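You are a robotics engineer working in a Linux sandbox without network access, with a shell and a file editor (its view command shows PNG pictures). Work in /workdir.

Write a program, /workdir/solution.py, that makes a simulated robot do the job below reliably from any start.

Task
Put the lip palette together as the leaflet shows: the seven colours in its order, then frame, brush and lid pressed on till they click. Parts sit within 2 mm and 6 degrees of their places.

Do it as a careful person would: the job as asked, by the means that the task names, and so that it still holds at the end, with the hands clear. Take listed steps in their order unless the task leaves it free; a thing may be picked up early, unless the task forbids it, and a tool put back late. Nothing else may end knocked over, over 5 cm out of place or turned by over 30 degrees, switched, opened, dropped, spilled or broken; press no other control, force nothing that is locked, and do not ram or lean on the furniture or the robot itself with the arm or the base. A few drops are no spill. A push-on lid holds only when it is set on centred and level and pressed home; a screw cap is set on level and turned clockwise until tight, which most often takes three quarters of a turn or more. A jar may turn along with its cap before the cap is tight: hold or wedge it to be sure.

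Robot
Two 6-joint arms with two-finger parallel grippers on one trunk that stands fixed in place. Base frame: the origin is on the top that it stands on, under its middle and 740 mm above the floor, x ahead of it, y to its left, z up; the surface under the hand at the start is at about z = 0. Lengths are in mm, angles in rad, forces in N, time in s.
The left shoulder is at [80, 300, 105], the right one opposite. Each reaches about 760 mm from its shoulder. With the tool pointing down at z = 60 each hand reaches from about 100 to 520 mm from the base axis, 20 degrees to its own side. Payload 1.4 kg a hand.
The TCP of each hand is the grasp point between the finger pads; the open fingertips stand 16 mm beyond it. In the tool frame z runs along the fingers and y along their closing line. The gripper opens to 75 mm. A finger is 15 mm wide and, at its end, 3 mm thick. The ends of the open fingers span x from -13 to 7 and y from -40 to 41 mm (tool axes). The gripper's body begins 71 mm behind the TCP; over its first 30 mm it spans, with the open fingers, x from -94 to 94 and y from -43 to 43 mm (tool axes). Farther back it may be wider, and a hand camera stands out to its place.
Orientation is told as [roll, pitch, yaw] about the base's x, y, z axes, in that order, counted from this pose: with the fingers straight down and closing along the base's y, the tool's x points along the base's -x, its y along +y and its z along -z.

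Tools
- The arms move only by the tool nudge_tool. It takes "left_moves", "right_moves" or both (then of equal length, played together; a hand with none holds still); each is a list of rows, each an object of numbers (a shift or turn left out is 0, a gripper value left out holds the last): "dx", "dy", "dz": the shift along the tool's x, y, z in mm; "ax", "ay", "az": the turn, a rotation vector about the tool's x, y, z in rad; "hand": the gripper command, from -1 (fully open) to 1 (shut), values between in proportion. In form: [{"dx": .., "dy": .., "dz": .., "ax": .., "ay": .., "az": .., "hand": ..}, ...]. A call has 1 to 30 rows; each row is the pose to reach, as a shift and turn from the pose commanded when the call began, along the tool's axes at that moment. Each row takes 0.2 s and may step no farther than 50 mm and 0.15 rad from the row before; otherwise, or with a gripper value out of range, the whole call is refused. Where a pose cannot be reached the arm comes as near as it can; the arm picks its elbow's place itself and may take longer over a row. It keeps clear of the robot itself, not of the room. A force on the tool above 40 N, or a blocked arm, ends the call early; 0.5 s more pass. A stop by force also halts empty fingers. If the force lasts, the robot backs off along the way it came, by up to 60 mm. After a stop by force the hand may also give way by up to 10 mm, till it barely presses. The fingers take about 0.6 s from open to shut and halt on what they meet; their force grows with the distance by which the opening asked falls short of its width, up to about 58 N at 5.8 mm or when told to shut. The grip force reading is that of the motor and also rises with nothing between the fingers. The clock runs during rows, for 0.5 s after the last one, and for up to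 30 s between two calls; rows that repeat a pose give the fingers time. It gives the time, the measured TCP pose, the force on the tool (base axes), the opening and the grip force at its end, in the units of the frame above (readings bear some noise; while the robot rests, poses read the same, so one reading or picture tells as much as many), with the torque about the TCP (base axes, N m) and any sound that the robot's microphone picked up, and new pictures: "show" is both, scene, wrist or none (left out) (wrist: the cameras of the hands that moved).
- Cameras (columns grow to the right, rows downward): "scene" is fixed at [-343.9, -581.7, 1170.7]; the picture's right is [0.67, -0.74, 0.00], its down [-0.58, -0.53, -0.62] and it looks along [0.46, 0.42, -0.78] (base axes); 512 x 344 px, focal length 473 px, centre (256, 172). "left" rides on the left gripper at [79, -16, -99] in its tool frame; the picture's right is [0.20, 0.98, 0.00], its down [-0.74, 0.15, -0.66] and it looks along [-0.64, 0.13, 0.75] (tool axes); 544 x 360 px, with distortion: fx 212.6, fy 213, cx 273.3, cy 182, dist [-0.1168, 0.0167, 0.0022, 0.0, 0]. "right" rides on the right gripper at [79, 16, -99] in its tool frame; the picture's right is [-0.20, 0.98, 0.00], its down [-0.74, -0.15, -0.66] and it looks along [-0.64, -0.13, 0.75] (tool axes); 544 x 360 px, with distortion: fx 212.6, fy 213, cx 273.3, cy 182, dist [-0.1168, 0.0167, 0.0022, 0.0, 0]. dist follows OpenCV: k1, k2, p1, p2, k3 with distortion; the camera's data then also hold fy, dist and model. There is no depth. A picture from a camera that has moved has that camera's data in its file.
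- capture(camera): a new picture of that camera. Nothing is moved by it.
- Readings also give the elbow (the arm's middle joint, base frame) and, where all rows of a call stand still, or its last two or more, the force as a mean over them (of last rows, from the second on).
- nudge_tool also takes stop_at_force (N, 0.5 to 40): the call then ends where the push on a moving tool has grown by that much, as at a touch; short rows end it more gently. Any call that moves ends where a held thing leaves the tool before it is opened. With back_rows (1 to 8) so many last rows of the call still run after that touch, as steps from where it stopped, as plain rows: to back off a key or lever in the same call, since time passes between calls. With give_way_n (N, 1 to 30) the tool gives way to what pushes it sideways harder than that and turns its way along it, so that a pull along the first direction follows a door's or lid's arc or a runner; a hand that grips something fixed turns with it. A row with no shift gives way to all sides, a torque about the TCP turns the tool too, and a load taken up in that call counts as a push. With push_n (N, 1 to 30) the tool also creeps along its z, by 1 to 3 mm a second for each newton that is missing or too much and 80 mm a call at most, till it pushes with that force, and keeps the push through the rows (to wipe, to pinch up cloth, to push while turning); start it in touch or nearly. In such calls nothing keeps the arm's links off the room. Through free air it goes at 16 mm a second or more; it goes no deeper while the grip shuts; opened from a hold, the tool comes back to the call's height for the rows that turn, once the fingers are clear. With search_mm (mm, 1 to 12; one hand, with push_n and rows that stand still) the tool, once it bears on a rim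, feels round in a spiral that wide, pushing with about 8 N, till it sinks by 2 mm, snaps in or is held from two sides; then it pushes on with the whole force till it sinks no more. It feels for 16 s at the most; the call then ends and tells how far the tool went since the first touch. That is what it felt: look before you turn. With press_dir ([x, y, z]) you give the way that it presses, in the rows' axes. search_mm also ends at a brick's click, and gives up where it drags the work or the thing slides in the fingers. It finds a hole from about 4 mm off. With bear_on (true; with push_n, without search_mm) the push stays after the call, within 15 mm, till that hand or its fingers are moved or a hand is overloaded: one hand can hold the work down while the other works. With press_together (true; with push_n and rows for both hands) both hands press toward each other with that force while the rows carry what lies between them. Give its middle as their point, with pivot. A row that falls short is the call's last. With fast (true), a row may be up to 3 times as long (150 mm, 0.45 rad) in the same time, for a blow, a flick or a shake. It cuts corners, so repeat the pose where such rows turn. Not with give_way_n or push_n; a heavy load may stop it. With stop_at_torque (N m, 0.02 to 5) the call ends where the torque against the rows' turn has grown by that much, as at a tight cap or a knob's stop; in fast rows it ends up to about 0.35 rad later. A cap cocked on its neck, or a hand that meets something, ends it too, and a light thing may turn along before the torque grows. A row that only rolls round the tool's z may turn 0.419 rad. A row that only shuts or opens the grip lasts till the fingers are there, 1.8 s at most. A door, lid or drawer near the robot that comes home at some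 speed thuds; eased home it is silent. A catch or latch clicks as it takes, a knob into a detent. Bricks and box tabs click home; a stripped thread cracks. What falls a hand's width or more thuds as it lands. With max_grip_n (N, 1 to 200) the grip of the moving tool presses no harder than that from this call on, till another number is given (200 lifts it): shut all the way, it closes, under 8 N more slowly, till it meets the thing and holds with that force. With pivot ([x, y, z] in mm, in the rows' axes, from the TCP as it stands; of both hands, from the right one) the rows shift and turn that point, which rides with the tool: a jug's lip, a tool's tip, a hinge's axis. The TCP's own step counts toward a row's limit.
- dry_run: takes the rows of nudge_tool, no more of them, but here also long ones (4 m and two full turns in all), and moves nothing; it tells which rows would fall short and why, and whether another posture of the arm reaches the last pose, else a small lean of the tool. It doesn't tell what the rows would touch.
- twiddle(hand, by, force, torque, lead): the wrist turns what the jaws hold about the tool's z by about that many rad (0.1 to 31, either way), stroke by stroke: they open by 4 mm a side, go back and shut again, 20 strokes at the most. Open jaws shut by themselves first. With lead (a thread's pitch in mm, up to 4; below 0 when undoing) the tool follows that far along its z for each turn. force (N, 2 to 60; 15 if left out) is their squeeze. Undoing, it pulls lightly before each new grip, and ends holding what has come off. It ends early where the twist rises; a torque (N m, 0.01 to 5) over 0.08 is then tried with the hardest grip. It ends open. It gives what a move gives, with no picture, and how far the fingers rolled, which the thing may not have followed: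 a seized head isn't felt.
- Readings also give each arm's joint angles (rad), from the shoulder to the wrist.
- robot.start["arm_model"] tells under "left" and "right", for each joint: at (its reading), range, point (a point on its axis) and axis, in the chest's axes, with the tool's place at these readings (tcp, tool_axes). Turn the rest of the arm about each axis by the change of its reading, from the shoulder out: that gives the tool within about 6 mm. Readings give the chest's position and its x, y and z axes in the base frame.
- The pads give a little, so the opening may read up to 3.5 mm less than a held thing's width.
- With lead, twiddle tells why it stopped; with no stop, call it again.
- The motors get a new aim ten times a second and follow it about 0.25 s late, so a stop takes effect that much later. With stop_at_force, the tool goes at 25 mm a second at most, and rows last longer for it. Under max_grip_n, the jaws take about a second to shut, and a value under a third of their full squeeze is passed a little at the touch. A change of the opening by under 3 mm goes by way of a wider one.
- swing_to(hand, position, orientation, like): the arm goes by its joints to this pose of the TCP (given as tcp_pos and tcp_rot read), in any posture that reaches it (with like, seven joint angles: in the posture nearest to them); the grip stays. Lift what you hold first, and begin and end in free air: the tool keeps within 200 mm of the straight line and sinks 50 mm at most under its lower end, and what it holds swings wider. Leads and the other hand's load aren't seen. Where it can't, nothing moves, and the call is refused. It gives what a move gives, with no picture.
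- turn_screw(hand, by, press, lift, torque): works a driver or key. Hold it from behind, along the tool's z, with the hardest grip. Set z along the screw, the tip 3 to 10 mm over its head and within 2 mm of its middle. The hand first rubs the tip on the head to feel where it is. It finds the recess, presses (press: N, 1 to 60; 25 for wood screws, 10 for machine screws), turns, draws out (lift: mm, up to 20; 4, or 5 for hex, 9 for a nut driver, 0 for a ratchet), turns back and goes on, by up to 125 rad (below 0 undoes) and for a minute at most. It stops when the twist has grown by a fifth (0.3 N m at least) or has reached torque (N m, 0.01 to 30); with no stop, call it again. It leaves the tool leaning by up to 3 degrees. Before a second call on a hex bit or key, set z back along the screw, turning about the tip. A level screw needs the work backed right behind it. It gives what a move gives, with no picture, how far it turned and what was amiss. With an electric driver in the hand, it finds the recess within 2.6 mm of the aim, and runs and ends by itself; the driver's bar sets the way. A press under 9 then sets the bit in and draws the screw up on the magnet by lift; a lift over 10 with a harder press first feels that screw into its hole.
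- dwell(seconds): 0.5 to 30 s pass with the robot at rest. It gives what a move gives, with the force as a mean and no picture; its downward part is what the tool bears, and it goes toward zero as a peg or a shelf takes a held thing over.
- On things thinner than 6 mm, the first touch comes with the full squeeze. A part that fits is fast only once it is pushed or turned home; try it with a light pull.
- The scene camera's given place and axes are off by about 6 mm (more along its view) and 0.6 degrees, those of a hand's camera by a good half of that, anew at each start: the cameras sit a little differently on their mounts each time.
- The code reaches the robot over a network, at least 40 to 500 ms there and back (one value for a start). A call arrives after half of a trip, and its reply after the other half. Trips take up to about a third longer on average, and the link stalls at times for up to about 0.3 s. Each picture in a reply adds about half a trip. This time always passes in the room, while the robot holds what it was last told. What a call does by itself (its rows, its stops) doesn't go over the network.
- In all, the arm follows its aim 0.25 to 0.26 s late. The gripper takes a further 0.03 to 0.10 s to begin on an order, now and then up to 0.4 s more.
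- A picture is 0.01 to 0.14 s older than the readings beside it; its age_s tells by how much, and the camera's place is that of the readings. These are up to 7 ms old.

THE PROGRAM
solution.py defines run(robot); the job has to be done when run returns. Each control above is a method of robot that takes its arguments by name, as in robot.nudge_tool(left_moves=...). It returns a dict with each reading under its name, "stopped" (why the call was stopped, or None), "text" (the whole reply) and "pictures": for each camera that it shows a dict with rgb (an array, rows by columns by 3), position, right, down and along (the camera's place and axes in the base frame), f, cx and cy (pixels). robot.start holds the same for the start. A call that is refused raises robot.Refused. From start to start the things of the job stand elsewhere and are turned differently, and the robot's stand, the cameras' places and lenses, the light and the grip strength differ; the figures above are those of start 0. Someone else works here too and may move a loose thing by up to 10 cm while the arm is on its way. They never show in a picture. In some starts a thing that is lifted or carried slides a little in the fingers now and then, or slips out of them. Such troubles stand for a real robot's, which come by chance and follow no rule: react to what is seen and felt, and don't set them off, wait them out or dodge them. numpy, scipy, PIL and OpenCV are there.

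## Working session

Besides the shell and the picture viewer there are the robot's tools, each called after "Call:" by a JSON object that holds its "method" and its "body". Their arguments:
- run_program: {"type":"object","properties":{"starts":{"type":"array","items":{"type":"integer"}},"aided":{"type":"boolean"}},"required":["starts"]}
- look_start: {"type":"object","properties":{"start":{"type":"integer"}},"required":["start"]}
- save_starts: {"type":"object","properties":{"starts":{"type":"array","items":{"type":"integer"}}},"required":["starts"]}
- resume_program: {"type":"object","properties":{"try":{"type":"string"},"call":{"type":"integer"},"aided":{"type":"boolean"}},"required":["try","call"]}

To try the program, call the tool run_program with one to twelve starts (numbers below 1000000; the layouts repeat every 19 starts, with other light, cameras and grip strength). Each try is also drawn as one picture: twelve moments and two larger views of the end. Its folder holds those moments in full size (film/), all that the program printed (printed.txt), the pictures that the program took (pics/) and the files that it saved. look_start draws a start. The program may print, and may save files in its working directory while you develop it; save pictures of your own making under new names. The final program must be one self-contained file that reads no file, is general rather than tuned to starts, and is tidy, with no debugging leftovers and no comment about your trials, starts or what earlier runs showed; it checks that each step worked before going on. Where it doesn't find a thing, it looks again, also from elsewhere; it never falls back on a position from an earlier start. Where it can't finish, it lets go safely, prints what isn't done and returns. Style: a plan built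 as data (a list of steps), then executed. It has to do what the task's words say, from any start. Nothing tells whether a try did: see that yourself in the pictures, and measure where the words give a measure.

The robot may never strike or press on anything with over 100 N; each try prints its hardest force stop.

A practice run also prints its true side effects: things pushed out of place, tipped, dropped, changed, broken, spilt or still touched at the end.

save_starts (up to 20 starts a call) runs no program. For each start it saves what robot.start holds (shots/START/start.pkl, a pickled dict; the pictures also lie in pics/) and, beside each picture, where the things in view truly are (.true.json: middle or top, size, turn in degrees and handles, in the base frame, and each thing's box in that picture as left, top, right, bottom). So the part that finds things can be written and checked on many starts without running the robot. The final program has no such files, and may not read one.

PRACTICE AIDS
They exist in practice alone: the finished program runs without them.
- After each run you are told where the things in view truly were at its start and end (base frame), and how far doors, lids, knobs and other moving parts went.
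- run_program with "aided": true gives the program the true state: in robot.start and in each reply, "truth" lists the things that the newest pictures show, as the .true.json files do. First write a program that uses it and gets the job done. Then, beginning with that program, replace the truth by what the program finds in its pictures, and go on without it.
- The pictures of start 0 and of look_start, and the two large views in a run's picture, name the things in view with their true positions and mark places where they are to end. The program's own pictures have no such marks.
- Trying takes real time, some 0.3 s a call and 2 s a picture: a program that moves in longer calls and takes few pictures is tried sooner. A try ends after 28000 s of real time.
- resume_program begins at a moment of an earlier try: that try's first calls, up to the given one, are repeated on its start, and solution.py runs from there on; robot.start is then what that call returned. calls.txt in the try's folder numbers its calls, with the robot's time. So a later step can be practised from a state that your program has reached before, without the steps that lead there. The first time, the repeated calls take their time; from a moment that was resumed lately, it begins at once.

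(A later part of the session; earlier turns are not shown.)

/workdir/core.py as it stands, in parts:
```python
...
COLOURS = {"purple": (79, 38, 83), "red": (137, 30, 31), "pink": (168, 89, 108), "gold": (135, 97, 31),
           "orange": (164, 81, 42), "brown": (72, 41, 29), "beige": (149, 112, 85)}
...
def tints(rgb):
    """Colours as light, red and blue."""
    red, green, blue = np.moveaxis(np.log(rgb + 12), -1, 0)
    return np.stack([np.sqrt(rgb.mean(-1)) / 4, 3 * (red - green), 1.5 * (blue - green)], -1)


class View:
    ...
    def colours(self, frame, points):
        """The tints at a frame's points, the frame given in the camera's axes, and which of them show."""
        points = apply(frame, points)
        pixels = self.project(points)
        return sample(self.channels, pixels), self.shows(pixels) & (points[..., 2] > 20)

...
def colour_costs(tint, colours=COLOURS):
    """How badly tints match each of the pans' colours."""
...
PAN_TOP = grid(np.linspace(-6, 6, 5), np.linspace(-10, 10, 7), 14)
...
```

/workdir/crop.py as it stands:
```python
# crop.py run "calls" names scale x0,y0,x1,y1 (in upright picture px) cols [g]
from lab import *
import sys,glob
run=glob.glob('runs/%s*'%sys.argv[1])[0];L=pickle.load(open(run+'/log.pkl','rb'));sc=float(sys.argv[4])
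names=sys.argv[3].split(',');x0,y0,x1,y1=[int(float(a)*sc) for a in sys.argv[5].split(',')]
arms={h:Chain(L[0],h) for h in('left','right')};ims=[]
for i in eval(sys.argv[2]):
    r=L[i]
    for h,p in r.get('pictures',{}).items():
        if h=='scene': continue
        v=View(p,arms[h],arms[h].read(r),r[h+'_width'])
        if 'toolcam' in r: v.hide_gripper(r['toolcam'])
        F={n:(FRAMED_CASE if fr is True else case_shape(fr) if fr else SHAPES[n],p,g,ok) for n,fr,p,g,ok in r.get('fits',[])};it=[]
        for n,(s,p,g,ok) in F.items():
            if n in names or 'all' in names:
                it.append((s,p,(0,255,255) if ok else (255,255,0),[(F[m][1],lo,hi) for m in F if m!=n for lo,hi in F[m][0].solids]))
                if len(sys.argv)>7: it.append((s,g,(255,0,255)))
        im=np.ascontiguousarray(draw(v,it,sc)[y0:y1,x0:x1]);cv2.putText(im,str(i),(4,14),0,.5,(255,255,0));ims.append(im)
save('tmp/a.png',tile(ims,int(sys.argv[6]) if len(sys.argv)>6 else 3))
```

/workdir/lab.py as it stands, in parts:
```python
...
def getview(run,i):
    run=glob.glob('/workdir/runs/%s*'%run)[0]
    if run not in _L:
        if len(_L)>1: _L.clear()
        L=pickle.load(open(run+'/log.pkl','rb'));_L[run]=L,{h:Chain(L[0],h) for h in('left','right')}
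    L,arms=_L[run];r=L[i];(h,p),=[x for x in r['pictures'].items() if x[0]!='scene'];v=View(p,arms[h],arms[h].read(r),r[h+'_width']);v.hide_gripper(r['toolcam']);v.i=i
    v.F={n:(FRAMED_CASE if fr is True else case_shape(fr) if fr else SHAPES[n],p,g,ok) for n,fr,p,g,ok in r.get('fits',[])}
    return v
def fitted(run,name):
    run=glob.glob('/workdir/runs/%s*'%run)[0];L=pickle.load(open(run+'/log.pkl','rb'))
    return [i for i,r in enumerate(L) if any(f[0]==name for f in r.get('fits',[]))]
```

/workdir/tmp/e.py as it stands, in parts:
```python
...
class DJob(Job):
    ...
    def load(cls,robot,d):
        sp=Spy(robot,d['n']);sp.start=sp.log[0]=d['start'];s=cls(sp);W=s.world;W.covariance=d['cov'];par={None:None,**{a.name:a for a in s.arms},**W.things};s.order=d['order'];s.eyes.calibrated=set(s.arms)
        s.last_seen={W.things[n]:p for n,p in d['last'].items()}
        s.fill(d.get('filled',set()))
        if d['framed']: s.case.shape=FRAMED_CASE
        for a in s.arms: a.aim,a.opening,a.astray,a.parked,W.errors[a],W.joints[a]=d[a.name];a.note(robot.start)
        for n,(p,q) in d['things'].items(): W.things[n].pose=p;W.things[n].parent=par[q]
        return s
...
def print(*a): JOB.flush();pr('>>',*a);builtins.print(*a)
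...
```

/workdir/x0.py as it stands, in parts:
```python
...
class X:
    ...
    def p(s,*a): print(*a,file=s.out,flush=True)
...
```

```bash
cd /workdir && python3 sm.py 028 | grep -v "^ *$" | cut -c1-330 | awk 'length>0' | grep -v "does not click\|is not where it was" | head -120
```

```text
028_start40 [0] [1] 
  [2@21] 
    33 >> lay: injected slip
    ADOPT-beige@38 -0.5 -0.5 [3] -0.1 -0.1 [4] 
    69 >> lay: injected slip
    ADOPT-orange@74 slid@80(-0.8,-0.4,-1.7) relay@80 slid@81(-0.1,0.9,0.) relay@89 relay@98 0.1 0.1 [5] 0.4 0.4 [6] -0.7 -0.7 [7] slid@138(0.8,0.8,0.1) 
    141 >> lay: injected slip
    ADOPT-purple@149 -0.9 -0.9 [8] lean0.12 
    ADOPT-brown@168 lean0.12 -0.4 -0.4 
  [9@182] [10] 
    194 >> press_on: injected slip
    ADOPT-frame@202 relay@211 slid@221(-0.2,1.3,-0.) snap@225/1 [11] lean0.12 slid@235(0.7,-0.3,0.1) 
    238 >> press_on: injected slip
    ADOPT-brush@243 
    250 >> press_on: the fingers did not get down round the brush
    lean0.12 snap@263/0 [12] lean0.12 snap@279/7 [13] 
    284 >> The palette is put together.
    end t1863
028_start41 [0] [1] 
  [2@19] lean0.12 0.3 0.3 [3] 
    42 >> lay: injected slip
    ADOPT-gold@47 lean0.12 slid@56(0.2,8.4,0.) 7.9 7.3 slid@59(0.,6.,0.1) 12.9 12.4 13.1 12.9 13.4 12.9 13.4 13.2 13.4 13.1 relay@73 slid@74(-0.4,-14.,-0.1) 
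    77 >> lay: the gold pan does not go into its well
    0.7 0.7 [4] lean0.12 
    97 >> lay: injected slip
    ADOPT-orange@102 0.4 0.4 [5] -1.0 -1.0 [6] 
    135 >> lay: injected slip
    ADOPT-red@140 0.5 0.5 [7] -0.4 -0.4 [8] -0.2 -0.2 
  [9@177] [10] slid@183(0.2,1.,-0.2) 
    186 >> press_on: injected slip
    ADOPT-frame@190 ADOPT-frame@191 relay@196 relay@257 slid@259(-0.1,-3.,2.2) 
    slid@270(-0.4,0.1,-0.1) slid@306(0.,-1.2,-0.6) relay@323 
    slid@335(-0.1,0.3,-0.2) slid@371(-0.2,-2.8,2.2) relay@387 slid@389(-0.1,-4.2,2.8) 
    slid@400(-0.4,0.1,-0.1) relay@452 
    slid@464(-0.2,0.2,-0.2) relay@514 
    slid@526(-0.4,0.3,-0.2) relay@575 
    slid@587(0.,0.3,-0.3) slid@606(-0.2,-6.3,0.8) relay@636 
    slid@649(0.2,0.2,-0.3) relay@698 slid@700(0.4,0.8,-2.2) 
    706 >> Not done: ('press_on', 'frame')
    end t3709
028_start43 [0] [1] 
  [2@21] lean0.12 
    32 >> lay: injected slip
    ADOPT-beige@40 relay@46 0.7 0.7 [3] 
    74 >> lay: injected slip
    relay@76 slid@79(-0.1,-4.7,0.) -0.3 -0.3 [4] lean0.24 -0.7 -0.7 [5] -0.2 -0.2 [6] -1.1 -1.1 [7] lean0.12 -0.8 -0.8 [8] 
    157 >> lay: injected slip
    ADOPT-brown@163 slid@170(0.4,-0.7,-2.) relay@170 slid@171(0.2,-0.1,-1.4) ADOPT-brown@173 -1.1 -1.1 
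  [9@184] [10] 
    202 >> press_on: injected slip
    ADOPT-frame@207 !cas@208 relay@216 slid@225(-0.,0.4,0.) relay@290 
    slid@300(0.6,-0.3,0.) ADOPT-case@323 
    324 >> press_on: the case has been moved
    !cas@328 
    ADOPT-case@333 slid@340(0.3,-4.2,-2.5) slid@349(-0.,0.8,0.1) ADOPT-case@360 
    361 >> press_on: the case has been moved
    !cas@365 
    ADOPT-case@368 ADOPT-case@381 
    382 >> press_on: the case has been moved
    !cas@386 
    ADOPT-case@391 ADOPT-case@407 
    408 >> press_on: the case has been moved
    relay@410 !cas@411 !cas@414 
    416 >> Not done: ('press_on', 'frame')
    end t2462
028_start44 [0] [1] 
  [2@19] relay@27 
    31 >> lay: injected slip
    ADOPT-beige@36 lean0.12 relay@43 lean0.12 -1.4 -1.4 [3] -0.1 -0.1 [4] -0.9 -0.9 [5] lean0.24 -1.1 -1.1 [6] lean0.12 
    110 >> lay: injected slip
    ADOPT-red@115 -0.9 -0.9 [7] lean0.12 -0.2 -0.2 [8] lean0.12 
    153 >> lay: injected slip
    relay@155 slid@158(0.,-4.3,-0.) -0.5 -0.5 
  [9@175] [10] slid@181(-0.,0.2,-0.) 
    184 >> press_on: injected slip
    ADOPT-frame@189 !cas@190 relay@195 snap@208/1 [11] snap@220/-1 
    220 >> press_on: injected slip
    [12] snap@236/8 [13] 
    241 >> The palette is put together.
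    end t1633
028_start48 [0] [1] 
  [2@19] lean0.12 
    29 >> lay: injected slip
    ADOPT-beige@42 
    ADOPT-beige@55 
    ADOPT-beige@71 
    ADOPT-beige@77 relay@83 
    ADOPT-beige@96 
    ADOPT-beige@111 
    ADOPT-beige@124 
    ADOPT-beige@137 
    147 >> Not done: ('lay', 0)
    end t1215
028_start57 [0] [1] 
  [2@19] 0.5 0.5 [3] -0.1 -0.1 [4] -0.7 -0.7 [5] 
    69 >> lay: injected slip
    ADOPT-pink@73 lean0.12 -0.1 -0.1 [6] 
    ADOPT-red@87 
    97 >> lay: injected slip
    ADOPT-red@102 ADOPT-red@104 
    105 >> lay: the red has been moved
    0.2 0.2 [7] lean0.12 -0.0 -0.0 [8] lean0.12 
    136 >> lay: injected slip
    ADOPT-brown@140 -0.3 -0.3 
  [9@154] [10] snap@167/0 [11] 
    180 >> press_on: injected slip
    ADOPT-brush@210 lean0.12 slid@216(0.2,-1.2,-0.1) relay@216 snap@230/3 [12] slid@241(-1.,-6.6,2.3) 
    245 >> press_on: injected slip
    ADOPT-lid@250 
    253 >> press_on: the left arm has no free way to [150. -44.  78.]
    lean0.24 !cas@259 slid@262(-2.2,-7.1,-5.1) !cas@262 relay@262 ADOPT-lid@270 
    271 >> press_on: the lid has been moved
    slid@281(-0.1,1.1,0.5) snap@286/10 [13] 
    291 >> The palette is put together.
    end t1927
028_start58 [0] [1] 
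  [2@19] 
    30 >> lay: injected slip
    ADOPT-beige@42 lean0.12 
    ADOPT-beige@79 
```

```bash
cd /workdir && grep -v " nu \| sw " runs/028_start64/out.txt | cut -c1-210 | head -70
```

```text
FAULTS {np.str_('red'): 0.7, np.str_('purple'): 0.5, np.str_('brown'): 1.0, np.str_('brush'): 0.3, np.str_('frame'): 0.7}
== step 0 ('survey',) after call 0 t0 
6 l nuP [329.9 280.1 139.7] Fz-0 w75  
7 l nuP [329.9  89.6 128.8] Fz-1 w75  
8 l nuP [260.1 -11.3 130.3] Fz-1 w75  
9 l nuP [260.  149.4 140.2] Fz1 w75  
10 l nuP [260.5 329.9 139.4] Fz2 w75  
12 l nuP [260.  470.2 139.6] Fz1 w75  
13 l nuP [210.  589.5 129.9] Fz-1 w75  
15 r nuP [ 330.  -280.6  139.3] Fz-0 w75  
16 r nuP [329.6 -90.1 130. ] Fz0 w75  
17 r nuP [260.6  10.3 130.5] Fz-0 w75  
18 r nuP [ 259.5 -150.4  139.8] Fz-0 w75  
   ADOPT first tray v 15 q0.65 n54 m18 None -> [ 348.9 -394.3    0. ] 2.0 [345.0, -395.0, 10.0] -90.0
   ADOPT second tray v 17 q0.71 n43 m17 None -> [328.1 121.7   0. ] 79.0 [331.0, 121.0, 5.0] -102.0
   ADOPT case v 18 q0.73 n226 m95 None -> [ 236.  -194.3    0. ] -167.0 [233.0, -192.0, 5.0] -168.0
   ADOPT frame v 15 q0.68 n195 m73 None -> [ 273.7 -396.2    5. ] -89.0 [269.0, -395.0, 15.0] -90.0
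   ADOPT leaflet v 15 q0.73 n55 m23 None -> [ 522.5 -143.     0.1] -87.0 [621.0, -139.0, 133.0] -88.0
   ADOPT brush v 0 q0.80 n60 m30 None -> [ 435.8 -397.3   16.9] 91.0 [433.0, -395.0, 19.0] -90.0
   ADOPT lid v 15 q0.74 n92 m40 None -> [ 360.2 -394.     5.1] 90.0 [359.0, -395.0, 13.0] -90.0
   ADOPT purple v 8 q0.81 n48 m24 None -> [ 246.  -110.7   -0. ] -22.0 [247.0, -108.0, 7.0] 158.0
   ADOPT red v 17 q0.78 n54 m25 None -> [254.8  61.3   5. ] 43.0 [255.0, 63.0, 12.0] -137.0
   ADOPT pink v 10 q0.86 n45 m24 None -> [308.7 305.3   0. ] 25.0 [309.0, 307.0, 7.0] -155.0
   ADOPT gold v 19 q0.77 n46 m22 None -> [283.8 -52.3  -0. ] 66.0 [201.0, 182.0, 7.0] 19.0
   ADOPT orange v 6 q0.84 n48 m26 None -> [412.2  47.1   5. ] 10.0 [415.0, 47.0, 12.0] -171.0
   ADOPT brown v 17 q0.83 n40 m20 None -> [ 445.2 -120.2   -0. ] 37.0 [448.0, -121.0, 7.0] 37.0
   ADOPT beige v 13 q0.54 n40 m8 None -> [ 38.5 527.9  -0. ] 89.0 [284.0, -51.0, 7.0] -116.0
19 r nuP [ 259.7 -330.3  140.1] Fz-1 w75  cas:0.79/18 cas:0.57/57 cas:0.53/133 cas:0.78/92 cas:0.63/94 cas:0.58/203 !gol:0.75/54/c39 !gol:0.74/38/c27 
== step 1 ('read_leaflet',) after call 19 t353 
== step 2 ('lay', 0) after call 19 t353 ['beige', 'gold', 'orange', 'pink', 'red', 'purple', 'brown']
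   PICK beige left lean 0.00 o 45.0 at [ 0.8  0.  20.8]
22 l nuP [ 38.7 528.7  66.1] Fz0 w75  !bei:0.36/47/c17 | T [284 -51   0] -116 t0
>> lay: the beige is not where it was
23 l nuP [ 40.8 502.6 119.5] Fz0 w75  | T [284 -51   0] -116 t0
   ADOPT beige v 24 q0.56 n45 m9 None -> [ 63.9 530.3  -0. ] 90.0 [284.0, -51.0, 7.0] -116.0
24 l nuP [ 62.2 518.6 120.7] Fz-1 w75  | T [284 -51   0] -116 t0 d [-220.1  581.3   -0. ] 26.2
   PICK beige left lean 0.00 o 45.0 at [ 0.8  0.  20.8]
25 l nuP [ 63.8 530.9  65.7] Fz1 w75  !bei:0.31/47/c20 | T [284 -51   0] -116 t0
>> lay: the beige is not where it was
26 l nuP [ 63.2 505.8 119.9] Fz1 w75  | T [284 -51   0] -116 t0
27 l nuP [ 86.3 518.1 119.5] Fz0 w75  | T [284 -51   0] -116 t0
29 l nuP [ 42.3 519.1 120.3] Fz-1 w75  | T [284 -51   0] -116 t0
31 l nuP [249.1 180.7 135.3] Fz-0 w75  | T [284 -51   0] -116 t0
32 l nuP [189.9 100.3 129.7] Fz-0 w75  | T [284 -51   0] -116 t0
33 l nuP [339.6 130.3 125.1] Fz0 w75  | T [284 -51   0] -116 t0
34 l nuP [238.7 300.4 134.5] Fz-1 w75  | T [284 -51   0] -116 t0
35 l nuP [329.5 399.5 129.2] Fz0 w75  | T [284 -51   0] -116 t0
36 l nuP [200.  380.1 130.1] Fz0 w75  | T [284 -51   0] -116 t0
38 l nuP [200.3 230.9 130.2] Fz0 w75  | T [284 -51   0] -116 t0
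40 l nuP [299.5 542.  125.6] Fz0 w75  | T [284 -51   0] -116 t0
41 l nuP [149.7 559.6 129.7] Fz0 w75  | T [284 -51   0] -116 t0
44 r nuP [ 249.8 -180.9  134.3] Fz-0 w75  cas:0.66/218 | T [284 -51   0] -116 t0
45 r nuP [ 189.4 -100.3  129.2] Fz-0 w75  cas:0.75/133 !gol:0.69/40/c30 | T [284 -51   0] -116 t0
46 r nuP [ 339.8 -128.8  124.3] Fz0 w75  cas:0.76/96 | T [284 -51   0] -116 t0
47 r nuP [ 239.8 -300.9  135.3] Fz1 w75  cas:0.69/218 | T [284 -51   0] -116 t0
   ADOPT beige v 48 q0.56 n27 m7 None -> [ 450.2 -359.8    5. ] -2.0 [284.0, -51.0, 7.0] -116.0
48 r nuP [ 329.4 -399.   129.9] Fz-1 w75  | T [284 -51   0] -116 t0 d [ 166.2 -308.8    5. ] -65.8
   PICK beige right lean 0.00 o 45.0 at [ 0.8  0.  20.8]
49 r nuP [ 450.1 -360.1   72.5] Fz1 w75  bei:0.48/47/c24 | T [284 -51   0] -116 t0 d [ 167.3 -308.9    4.9] -64.3
50 r nuP [ 451.5 -360.3   42.6] Fz-0 w45  !bei:0.37/40 | T [284 -51   0] -116 t0
>> lay: the beige is not where it was
53 r nuP [ 406.2 -352.4  119.8] Fz0 w59  | T [284 -51   0] -116 t0
54 r nuP [ 401.6 -371.9  119.8] Fz-0 w59  cas:0.73/192 !fra:0.62/79/c30 | T [284 -51   0] -116 t0
56 r nuP [ 407.9 -332.7  119.5] Fz-0 w59  | T [284 -51   0] -116 t0
59 l nuP [249.4 180.4 135.2] Fz0 w75  | T [284 -51   0] -116 t0
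60 l nuP [189.7  99.6 130. ] Fz0 w75  | T [284 -51   0] -116 t0
61 l nuP [340.6 129.5 126. ] Fz1 w75  | T [284 -51   0] -116 t0
62 l nuP [240.  300.2 134.9] Fz1 w75  | T [284 -51   0] -116 t0
63 l nuP [330.  400.5 130.4] Fz0 w75  | T [284 -51   0] -116 t0
64 l nuP [199.6 380.5 130. ] Fz-0 w75  | T [284 -51   0] -116 t0
```

```bash
cd /workdir && cat rs.py; cat > tmp/c64.py <<'E'
import sys;sys.path.insert(0,'/workdir')
from lab import *
run='028_start64'
for i in fitted(run,'gold')[:24]:
    v=getview(run,i);s,p,g,ok=v.F['gold'];c,sh=v.colours(p,PAN_TOP)
    if sh.sum()<6: continue
    m=np.median(c[sh],0);k=colour_costs(m);print(i,v.arm.name[0],ok,'d%.0f'%np.linalg.norm(p[:3,3]),m,{n[:3]:round(float(x)) for n,x in k.items() if x<45})
print({n:tints(np.array(c,float)) for n,c in COLOURS.items()})
E
python3 tmp/c64.py; python3 crop.py 028_start64 "[7,8,9,16,17,19]" gold 1 0,0,544,360 3
```

```text
# survey replay on logged runs: rs.py runprefix...
import os;os.environ['OMP_NUM_THREADS']=os.environ['OPENBLAS_NUM_THREADS']='1'
import sys,glob,pickle,re
from multiprocessing import Pool
def one(d):
    G={};os.chdir('/workdir/tmp');exec(open('/workdir/core.py').read()+'\n'+open('/workdir/dbg.py').read().replace("open('out.txt','w')","open('rs_%s.txt','w')"%d.split('/')[-1]),G);G['cv2'].setNumThreads(1)
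    np=G['np'];L=pickle.load(open(d+'/log.pkl','rb'))
    class R: start=L[0];Refused=KeyError
    sp=G['Spy'](R);job=G['DJob'](sp);G['JOB']=job;W=job.world
    for r in L[:20]: sp.take(r)
    V=[job.eyes.take(a,L[0]['pictures'][a.name]) for a in job.arms]
    for i,r in enumerate(L[1:40],1):
        if len(V)==15: break
        if 'time' not in r: continue
        n,kw=r['call'];a=job.arms[int(kw.get('hand')=='right' or 'right_moves' in kw)];sp.log=L[:i]+[dict(r,fits=[])];job.note(a,r)
        if r.get('pictures'): V.append(job.eyes.take(a,r['pictures'][a.name]))
    names=os.environ.get('NAMES');names=eval(names) if names else (*G['TRAYS'],"case","frame","leaflet","brush","lid",*G['COLOURS'])
    job.eyes.discover(V,[job.things[n] for n in names]);T=G['tposes'](sp.truth.values());o=[]
    if 'leaflet' in T: T['leaflet']=T['leaflet']@G['flat'](0,-96)
    Q={m[1]:m[2] for m in re.finditer(r'ADOPT (.+?) v \d+ q(\S+)',open('rs_%s.txt'%d.split('/')[-1]).read())}
    for n in names:
        t=job.things[n]
        if t.pose is None: o.append(n+' MISSING');continue
        e=min(np.linalg.norm((W.where(t)-T[m])[:2,3]) for m in (G['TRAYS'] if 'tray' in n else [n]) if m in T) if n in T else -1
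        if e>6 or float(Q[n])<t.shape.least+.06 or n=='leaflet': o.append('%s e%.0f q%s'%(n,e,Q[n]))
    lf=job.things['leaflet']
    if lf.pose is not None:
        rd=[G['read_order'](v,W.expect(v,W.place(lf))[0]@G['PAGE']) for v in V];o.append('reads %s'%[''.join(c[:2] for c in r) for r in rd if r])
    print(d[-11:],o,flush=True)
if __name__=='__main__':
    Pool(2,maxtasksperchild=1).map(one,[d for p in sys.argv[1:] for d in sorted(glob.glob('/workdir/runs/%s*'%p))],1)
7 l True d260 [ 2.78   0.742 -0.363] {'red': 27, 'gol': 6, 'ora': 10, 'bro': 19, 'bei': 0}
8 l False d271 [ 2.409  0.804 -0.35 ] {'red': 29, 'gol': 11, 'ora': 13, 'bro': 9, 'bei': 2}
16 r True d218 [ 2.959  0.751 -0.368] {'red': 27, 'gol': 7, 'ora': 10, 'bro': 25, 'bei': 2}
17 r False d236 [ 2.676  0.757 -0.365] {'red': 28, 'gol': 7, 'ora': 10, 'bro': 16, 'bei': 0}
19 r True d437 [ 3.048  0.624 -0.31 ] {'red': 22, 'pin': 43, 'gol': 6, 'ora': 10, 'bro': 21, 'bei': 3}
45 r False d278 [ 2.638  0.759 -0.349] {'red': 27, 'gol': 8, 'ora': 10, 'bro': 14, 'bei': 0}
46 r True d270 [ 2.966  0.701 -0.34 ] {'red': 24, 'gol': 7, 'ora': 10, 'bro': 22, 'bei': 2}
73 r False d278 [ 2.631  0.762 -0.345] {'red': 26, 'gol': 8, 'ora': 10, 'bro': 13, 'bei': 0}
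74 r True d271 [ 2.969  0.713 -0.338] {'red': 24, 'gol': 8, 'ora': 10, 'bro': 22, 'bei': 2}
84 l True d260 [ 2.786  0.748 -0.364] {'red': 27, 'gol': 6, 'ora': 10, 'bro': 19, 'bei': 0}
85 l False d262 [ 2.406  0.793 -0.352] {'red': 29, 'gol': 11, 'ora': 13, 'bro': 9, 'bei': 2}
111 r False d278 [ 2.646  0.765 -0.343] {'red': 26, 'gol': 8, 'ora': 10, 'bro': 13, 'bei': 0}
112 r True d272 [ 2.961  0.694 -0.338] {'red': 24, 'gol': 7, 'ora': 10, 'bro': 22, 'bei': 2}
122 l True d261 [ 2.788  0.745 -0.364] {'red': 27, 'gol': 6, 'ora': 10, 'bro': 19, 'bei': 0}
123 l False d263 [ 2.387  0.803 -0.354] {'red': 29, 'gol': 11, 'ora': 13, 'bro': 9, 'bei': 2}
149 r False d278 [ 2.66   0.767 -0.342] {'red': 25, 'gol': 8, 'ora': 10, 'bro': 14, 'bei': 0}
150 r True d271 [ 2.945  0.694 -0.353] {'red': 26, 'gol': 7, 'ora': 11, 'bro': 23, 'bei': 2}
152 r True d199 [ 2.867  0.772 -0.377] {'red': 28, 'gol': 6, 'ora': 9, 'bro': 22, 'bei': 1}
163 r True d231 [ 2.933  0.749 -0.357] {'red': 25, 'gol': 7, 'ora': 10, 'bro': 23, 'bei': 1}
164 r False d247 [ 2.757  0.638 -0.306] {'red': 23, 'gol': 8, 'ora': 12, 'bro': 14, 'bei': 1}
166 r True d232 [ 2.836  0.749 -0.371] {'red': 28, 'gol': 6, 'ora': 10, 'bro': 21, 'bei': 1}
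184 r False d279 [ 2.642  0.778 -0.355] {'red': 27, 'gol': 8, 'ora': 10, 'bro': 14, 'bei': 0}
185 r True d272 [ 2.972  0.696 -0.333] {'red': 23, 'gol': 8, 'ora': 10, 'bro': 22, 'bei': 2}
187 r True d200 [ 2.871  0.765 -0.381] {'red': 29, 'gol': 6, 'ora': 9, 'bro': 23, 'bei': 1}
{'purple': array([2.041, 1.797, 0.963]), 'red': array([2.031, 3.799, 0.035]), 'pink': array([2.758, 1.734, 0.259]), 'gold': array([ 2.341,  0.897, -1.395]), 'orange': array([ 2.445,  1.914, -0.815]), 'brown': array([ 1.72 ,  1.382, -0.385]), 'beige': array([ 2.685,  0.783, -0.368])}
```

View /workdir/tmp/a.png

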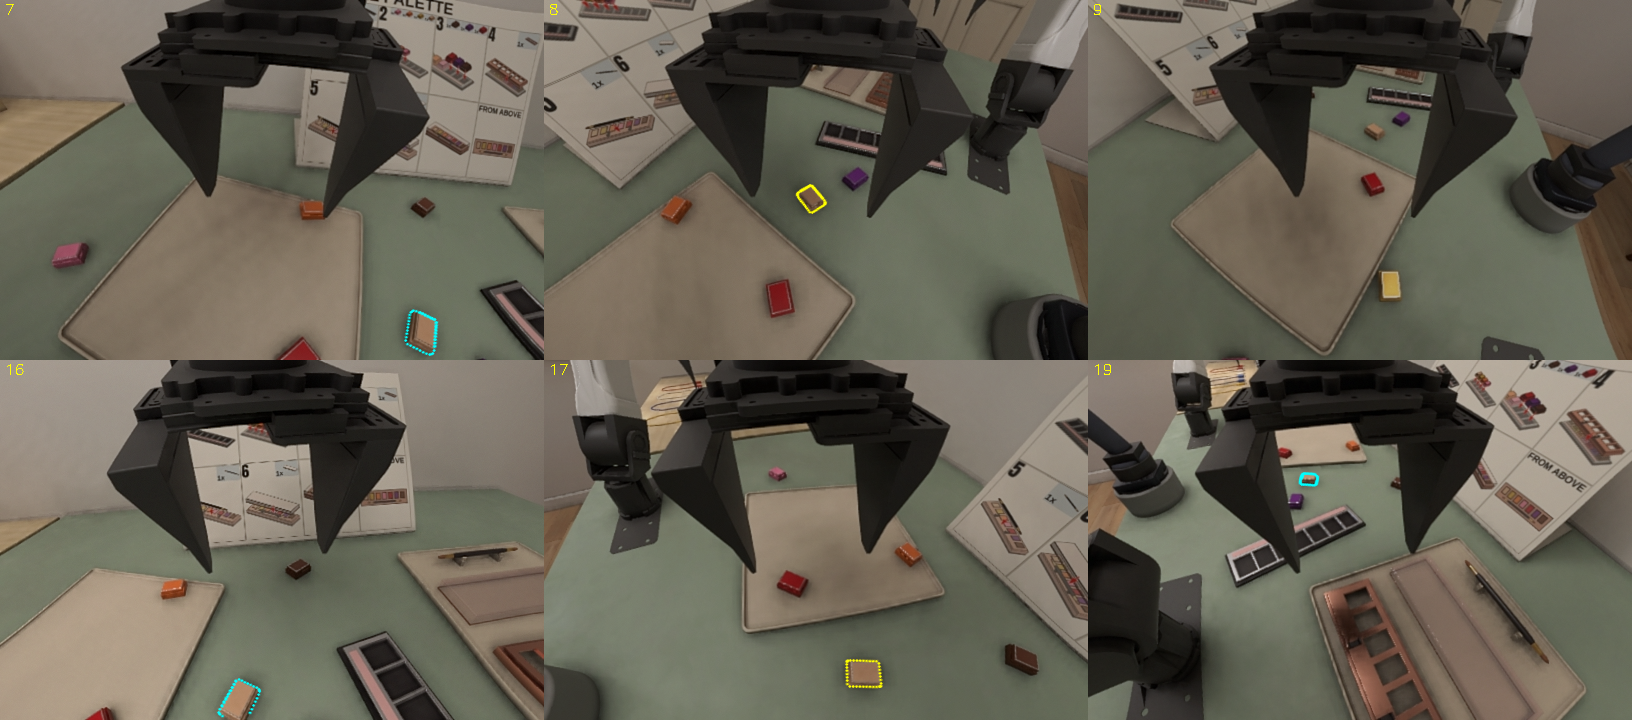

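```bash
cd /workdir; awk '/FAULT lid/,0' runs/028_start61/out.txt | cut -c1-200 | head -12;  awk '/FAULT lid/{print p2; print p1} {p2=p1;p1=$0}' runs/028_start61/out.txt | cut -c1-200; echo; awk '/FAULT frame/,/does not click/' runs/028_start43/out.txt | cut -c1-170 | head -62
```

```text
   FAULT lid 0.7
238 l nu [283.4 200.5  77.8] Fz0 w67  heard: snap | T [295 204   0] 44 t12 inC [ 66. -20.] dC [-1.9  3.4 55.4] -1.9
239 l nu [282.5 200.3  78.1] Fz0 w0  | T [295 204   0] 44 t12 inC [ 66. -20.] dC [-1.7  2.4 55.7] -1.8
>> press_on: injected slip
240 l nu [282.5 200.3  78.1] Fz0 w0  | T [295 204   0] 44 t12 inC [ 66. -20.]
241 l nu [282.6 200.7  78.1] Fz-0 w14  | T [295 204   0] 44 t12 inC [ 66. -20.]
== step 13 ('withdraw',) after call 241 t1620 
242 l nu [282.7 200.5  78.2] Fz-0 w75  | T [295 204   0] 44 t12 inC [ 66. -20.]
243 l sw [282.5 200.3  78.2] Fz0 w75  | T [295 204   0] 44 t12 inC [ 66. -20.]
244 l nu [211.3 590.2 129.7] Fz-1 w75  | T [295 204   0] 44 t12 inC [ 66. -20.]
245 l nu [209.9 589.8 129.1] Fz1 w75  | T [295 204   0] 44 t12 inC [ 66. -20.]
>> The palette is put together.
   ALLOWS left [247.9 257.2  57.3] lean 0.04 (0,) True
237 l nu [283.6 199.9  77.4] Fz0 w58  | T [299 206  53] 42 t2 inC [ 64. -16.] dC [ 0.7 -0.5  1.9] -0.1

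   FAULT frame 1.0
201 r nu [337.1 -23.3  45.8] Fz-0 w66  | T [346  -4   4] 63 t9 inC [-0.4  9.8] dC [ 0.1 -1.8 22.5] 0.9
202 r nu [337.1 -23.4  45.6] Fz-0 w0  | T [346  -4   4] 63 t9 inC [-0.4  9.8] dC [ 0.  -1.7 22.4] 1.2
>> press_on: injected slip
203 r nu [337.1 -23.4  45.6] Fz-0 w0  | T [346  -4   4] 63 t9 inC [-0.4  9.8]
204 r nu [337.1 -23.4  45.6] Fz-0 w14  | T [346  -4   4] 63 t9 inC [-0.4  9.8]
205 r nu [336.3 -24.8  75.8] Fz-1 w14  | T [346  -4   4] 63 t9 inC [-0.4  9.8]
206 r nu [336.3 -24.7  75.8] Fz-0 w14  | T [346  -4   4] 63 t9 inC [-0.4  9.8]
207 r sw [336.5 -23.7  77.8] Fz-0 w14  | T [346  -4   4] 63 t9 inC [-0.4  9.8]
   ADOPT frame v 208 q0.66 n139 m49 None -> [346.   -5.5  11.6] 63.0 [346.0, -4.0, 18.0] 63.0
208 r nuP [303.5 -48.2 119.6] Fz2 w14  !cas:0.33/154 | T [346  -4   4] 63 t9 inC [-0.4  9.8] dC [-1.3 -0.8  7.4] 0.8
   PICK frame left lean 0.00 o 73.0 at [21.2 -0.  18.5]
209 r nu [ 304.8 -527.1  127.1] Fz-0 w14  | T [346  -4   4] 63 t9 inC [-0.4  9.8] dC [-1.3 -0.8  7.4] 0.8
210 r nu [ 210.7 -590.3  130.7] Fz1 w14  | T [346  -4   4] 63 t9 inC [-0.4  9.8] dC [-1.3 -0.8  7.4] 0.8
211 l nu [409.6 141.1  87.1] Fz0 w75  | T [346  -4   4] 63 t9 inC [-0.4  9.8] dC [-1.3 -0.8  7.4] 0.8
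212 l nuP [349.1  18.1  74.2] Fz-0 w75  cas:0.78/30 fra:0.60/149/m10 | T [346  -4   4] 63 t9 inC [-0.4  9.8] dC [-2.2 -2.   6.6] 0.9
213 l nuP [351.2  15.7  47.1] Fz-0 w75  fra:0.58/136 | T [346  -4   4] 63 t9 inC [-0.4  9.8] dC [-2.1 -2.3  5.8] 0.9
214 l nu [353.4  14.8  28. ] Fz1 w75  | T [346  -4   4] 63 t9 inC [-0.4  9.8] dC [-2.1 -2.3  5.8] 0.9
215 l nu [353.2  14.3  28.2] Fz-0 w57  | T [346  -4   4] 63 t9 inC [-0.4  9.8] dC [-2.1 -1.8  5.7] 0.9
216 l nuP [350.6  17.3  51.7] Fz1 w57  fra:0.65/173 | T [343  -2  27] 63 t8 inC [ 0.1 13.4] dC [-0.9 -1.5  5.3] 1.2
   SETDOWN [220.   0.   0.]
217 l nuP [234.8  16.7  41.8] Fz-2 w57  cas:0.52/139 fra:0.66/173 | T [221   0  21] 45 t2 d [-0.3  1.7  2.6] -0.3
218 l nu [234.4  16.9  20.2] Fz4 w57  | T [220   0   0] 46 t3 d [-0.5  0.9  0. ] -0.8
219 l nu [234.2  16.2  16.9] Fz1 w70  | T [220   0   0] 46 t0 d [-0.5  0.9  0. ] -0.8
220 l nuP [233.9  16.1  45.2] Fz1 w70  cas:0.52/139 fra:0.62/182 | T [220   0   0] 46 t0 d [-1.2  1.2  0.2] -0.9
   PICK frame left lean 0.00 o 73.0 at [21.2 -0.  18.5]
221 l nuP [233.1  16.5  63.5] Fz0 w75  cas:0.50/148/m8 fra:0.63/181 | T [220   0   0] 46 t0 d [-1.2  1.4  0.3] -1.0
222 l nuP [233.1  16.6  35.9] Fz0 w75  cas:0.52/138 fra:0.60/182 | T [220   0   0] 46 t0 d [-1.2  1.5  0.4] -1.0
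223 l nu [233.8  16.9  18.7] Fz0 w75  | T [220   0   0] 46 t0 d [-1.2  1.5  0.4] -1.0
224 l nu [233.3  16.6  18.7] Fz1 w57  | T [220   0   0] 46 t0 d [-1.5  1.8  0.4] -1.1
225 l nuP [233.1  17.4  43.1] Fz0 w57  fra:0.64/172 SLID[-0.  -0.2  0.4  1.7  0.   0. ] cas:0.52/132 | T [219   0  25] 46 t0 d [-1.   2.4  0.4] -1.2
226 l nuP [302.8  43.   47.1] Fz0 w57  fra:0.65/172 cas:0.51/105 | T [295  23  27] 64 t1 inC [ 1.6 67.5] dC [-1.2  0.5  2.7] 0.1
227 l nuP [302.3  42.9  41. ] Fz-0 w57  fra:0.66/172 cas:0.43/117/m15 | T [295  23  21] 64 t2 inC [ 1.6 67.5] dC [-1.1 -0.6  2.8] 0.2
228 l nuP [361.   11.8  38.4] Fz-1 w57  fra:0.61/172 | T [353  -7  19] 63 t1 inC [0.  2.2] dC [-0.4 -0.6  1.8] 0.8
229 l nu [362.5  11.8  24.7] Fz-0 w57  | T [354  -8   5] 64 t2 inC [-0.4  0.9] dC [ 0.8 -0.9  2.2] 0.1
230 l nu [362.3  11.6  24.1] Fz4 w57  | T [354  -8   5] 64 t3 inC [-0.4  0.9] dC [ 0.6 -1.   1.6] 0.1
231 l nu [362.9  12.1  24.2] Fz6 w57  | T [354  -8   5] 63 t3 inC [-0.4  0.9] dC [ 1.3 -1.3  1.6] 1.1
232 l nu [362.9  12.1  23.9] Fz8 w57  | T [354  -8   5] 63 t3 inC [-0.4  0.9] dC [ 1.2 -1.4  1.3] 1.2
233 l nu [362.6  12.1  23.4] Fz9 w57  | T [354  -7   5] 63 t3 inC [0.5 1.3] dC [ 0.2 -1.7  0.9] 1.2
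234 l nu [362.5  12.1  23.1] Fz12 w57  | T [354  -7   5] 63 t3 inC [0.5 1.3] dC [ 0.2 -1.7  0.5] 1.2
235 l nu [362.7  12.1  22.7] Fz16 w57  | T [354  -7   5] 63 t4 inC [0.5 1.3] dC [ 0.3 -1.9  0.1] 1.3
236 l nu [361.9  12.   41.7] Fz-0 w57  | T [355  -7  22] 63 t1 inC [0.9 0.4] dC [-0.6  0.3  2.1] 1.0
237 l nuP [300.7  43.2  46.2] Fz0 w57  fra:0.66/172 cas:0.46/121/m10 | T [292  24  27] 63 t1 inC [ 1.1 70.7] dC [-1.6 -2.   1. ] 0.8
238 l nuP [301.8  42.6  40.8] Fz-0 w57  fra:0.66/172 cas:0.45/119 | T [293  24  23] 63 t1 inC [ 1.6 69.8] dC [-1.6 -1.6  0.7] 1.0
239 l nuP [360.7  11.   43. ] Fz-2 w57  fra:0.62/172 | T [353  -8  25] 63 t2 inC [-0.9  1.8] dC [-0.3 -0.4  0.6] 0.9
240 l nu [362.5  11.2  23.5] Fz1 w57  | T [355  -7   5] 64 t2 inC [0.9 0.4] dC [-1.  -0.7  1.2] 0.0
241 l nu [362.3  11.2  23.4] Fz5 w57  | T [355  -7   5] 64 t3 inC [0.9 0.4] dC [-1.1 -0.8  1. ] 0.1
242 l nu [363.3  12.5  22.7] Fz4 w57  | T [355  -7   5] 64 t3 inC [0.9 0.4] dC [ 0.5 -1.   0.3] 0.2
243 l nu [363.   11.8  22.8] Fz8 w57  | T [355  -7   5] 63 t3 inC [0.9 0.4] dC [-0.3 -1.2  0.4] 1.1
244 l nu [363.2  11.9  22.8] Fz11 w57  | T [355  -7   5] 63 t3 inC [0.9 0.4] dC [-0.  -1.4  0.4] 1.1
245 l nu [362.9  11.9  22.3] Fz14 w57  | T [355  -7   5] 63 t3 inC [0.9 0.4] dC [-0.1 -1.3 -0.1] 1.2
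246 l nu [360.6  11.   39.6] Fz-0 w57  | T [353  -7  21] 63 t1 inC [0.  2.2] dC [-1.1 -0.8  1.1] 1.0
247 l nuP [301.8  42.4  47.8] Fz-1 w57  fra:0.64/168 cas:0.47/113/m9 | T [293  23  29] 63 t1 inC [ 0.7 69.3] dC [-1.3 -0.3  2.4] 1.1
248 l nuP [302.1  43.3  40.3] Fz-1 w57  fra:0.65/168 cas:0.40/118/m11 | T [295  24  21] 63 t2 inC [ 2.5 68. ] dC [-1.8 -0.7  2.5] 1.0
249 l nuP [361.4  14.2  39.2] Fz-0 w57  fra:0.59/168 | T [353  -5  20] 63 t1 inC [1.8 3.1] dC [ 0.3 -0.8  1.9] 0.9
250 l nu [363.2  12.7  24. ] Fz3 w57  | T [355  -7   5] 63 t2 inC [0.9 0.4] dC [ 0.7 -0.9  1.7] 1.3
251 l nu [363.1  12.3  23.8] Fz4 w57  | T [355  -7   5] 63 t3 inC [0.9 0.4] dC [ 0.3 -1.   1.5] 1.3
252 l nu [362.7  11.8  23.4] Fz6 w57  | T [355  -7   5] 63 t3 inC [0.9 0.4] dC [-0.4 -1.   1.1] 1.1
253 l nu [363.   12.5  23.1] Fz7 w57  | T [355  -7   5] 63 t3 inC [0.9 0.4] dC [ 0.3 -1.   0.9] 1.2
254 l nu [362.3  11.9  23.1] Fz10 w57  | T [355  -7   5] 63 t3 inC [0.9 0.4] dC [-0.5 -0.7  0.9] 1.1
255 l nu [363.2  12.4  22.8] Fz13 w57  | T [355  -7   5] 63 t4 inC [0.9 0.4] dC [ 0.4 -1.4  0.5] 1.2
256 l nu [362.9  12.4  22.3] Fz16 w57  | T [355  -7   5] 63 t4 inC [0.9 0.4] dC [ 0.3 -1.3  0.1] 1.2
```

```bash
cd /workdir && awk '/FAULT frame/,/does not click/' runs/028_start43/out.txt | cut -c1-170 | sed -n '63,200p' | grep -v "Fz[2-9] \|nuP" | head -30; cat > tmp/tr.py <<'E'
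import sys,pickle,glob
L=pickle.load(open(glob.glob('/workdir/runs/%s*'%sys.argv[1])[0]+'/log.pkl','rb'))
for i in eval(sys.argv[2]):
    print(i,[(t['name'][:6],t['centre'],t['yaw'],t['tilt'],t['foot_top_z']) for t in L[i].get('truth',[]) if any(n in t['name'] for n in sys.argv[3].split(','))])
E
python3 tmp/tr.py 028_start43 "[198,235]" pan,case,frame; python3 crop.py 028_start43 "[226,227,228,237,238,247]" case,frame 1 0,0,544,360 3
```

```text
257 l nu [362.4  12.9  41.3] Fz1 w57  | T [354  -6  23] 63 t1 inC [1.4 1.8] dC [ 0.  -1.1  0.9] 1.0
266 l nu [362.5  11.5  22.4] Fz13 w57  | T [355  -8   5] 63 t3 inC [0. 0.] dC [ 0.4 -0.7  0.1] 1.3
267 l nu [362.5  11.6  21.9] Fz16 w57  | T [355  -8   5] 63 t4 inC [0. 0.] dC [ 0.5 -0.7 -0.5] 1.2
268 l nu [360.7  10.3  39.7] Fz-1 w57  | T [352  -9  21] 63 t1 inC [-2.2  2.3] dC [ 0.5 -1.2  1.5] 0.9
276 l nu [362.6  11.2  23. ] Fz10 w57  | T [355  -7   5] 64 t4 inC [0.9 0.4] dC [-0.8 -1.3  1.2] 0.3
277 l nu [363.1  11.5  22.6] Fz12 w57  | T [355  -7   5] 64 t4 inC [0.9 0.4] dC [-0.4 -1.7  0.7] 0.3
278 l nu [362.7  11.8  22.1] Fz17 w57  | T [355  -7   5] 63 t5 inC [0.9 0.4] dC [-0.2 -1.4  0.2] 1.3
279 l nu [359.2  13.1  37.4] Fz-2 w57  | T [352  -5  19] 63 t1 inC [1.4 4. ] dC [-1.2 -0.2  1.5] 0.8
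287 l nu [364.1  11.9  22.3] Fz12 w57  | T [355  -7   5] 63 t3 inC [0.5 1.3] dC [ 0.9 -2.9  0.6] 1.1
288 l nu [363.5  11.9  21.5] Fz14 w57  | T [355  -7   5] 63 t3 inC [0.5 1.3] dC [ 0.7 -2.4 -0.2] 1.1
289 l nu [363.6  11.7  21.5] Fz18 w57  | T [355  -7   5] 63 t4 inC [0.5 1.3] dC [ 0.6 -2.8 -0.2] 1.2
290 l nu [363.   11.8  38.8] Fz-1 w57  | T [355  -7  21] 63 t1 inC [0.5 1.3] dC [ 0.3 -1.6  1.1] 0.9
   SETDOWN [220.   0.   0.]
>> press_on: the frame does not click home
198 [('palett', [355.0, -8.0, 5.0], 64.0, 0, [0.0, 9.0]), ('beige ', [314.0, -77.0, 12.0], 64.0, 0, [5.0, 19.0]), ('gold c', [326.0, -54.0, 12.0], -116.0, 0, [5.0, 19.0]), ('orange', [338.0, -29.0, 12.0], 64.0, 0, [5.0, 19.0]), ('pink c', [350.0, -5.0, 12.0], -116.0, 0, [5.0, 19.0]), ('red co', [361.0, 19.0, 12.0], -117.0, 0, [5.0, 19.0]), ('purple', [373.0, 44.0, 12.0], 64.0, 0, [5.0, 19.0]), ('brown ', [385.0, 68.0, 12.0], 64.0, 0, [5.0, 19.0]), ('palett', [296.0, 22.0, 41.0], 63.0, 1, [30.0, 53.0])]
235 [('palett', [355.0, -8.0, 5.0], 64.0, 0, [0.0, 9.0]), ('beige ', [314.0, -77.0, 12.0], 63.0, 0, [5.0, 19.0]), ('gold c', [326.0, -53.0, 12.0], -117.0, 0, [5.0, 19.0]), ('orange', [338.0, -29.0, 12.0], 63.0, 0, [5.0, 19.0]), ('pink c', [350.0, -5.0, 12.0], -117.0, 0, [5.0, 19.0]), ('red co', [362.0, 19.0, 12.0], -117.0, 0, [5.0, 19.0]), ('purple', [374.0, 44.0, 12.0], 64.0, 0, [5.0, 19.0]), ('brown ', [385.0, 68.0, 12.0], 64.0, 0, [5.0, 19.0]), ('palett', [354.0, -7.0, 17.0], 63.0, 4, [5.0, 28.0])]
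```

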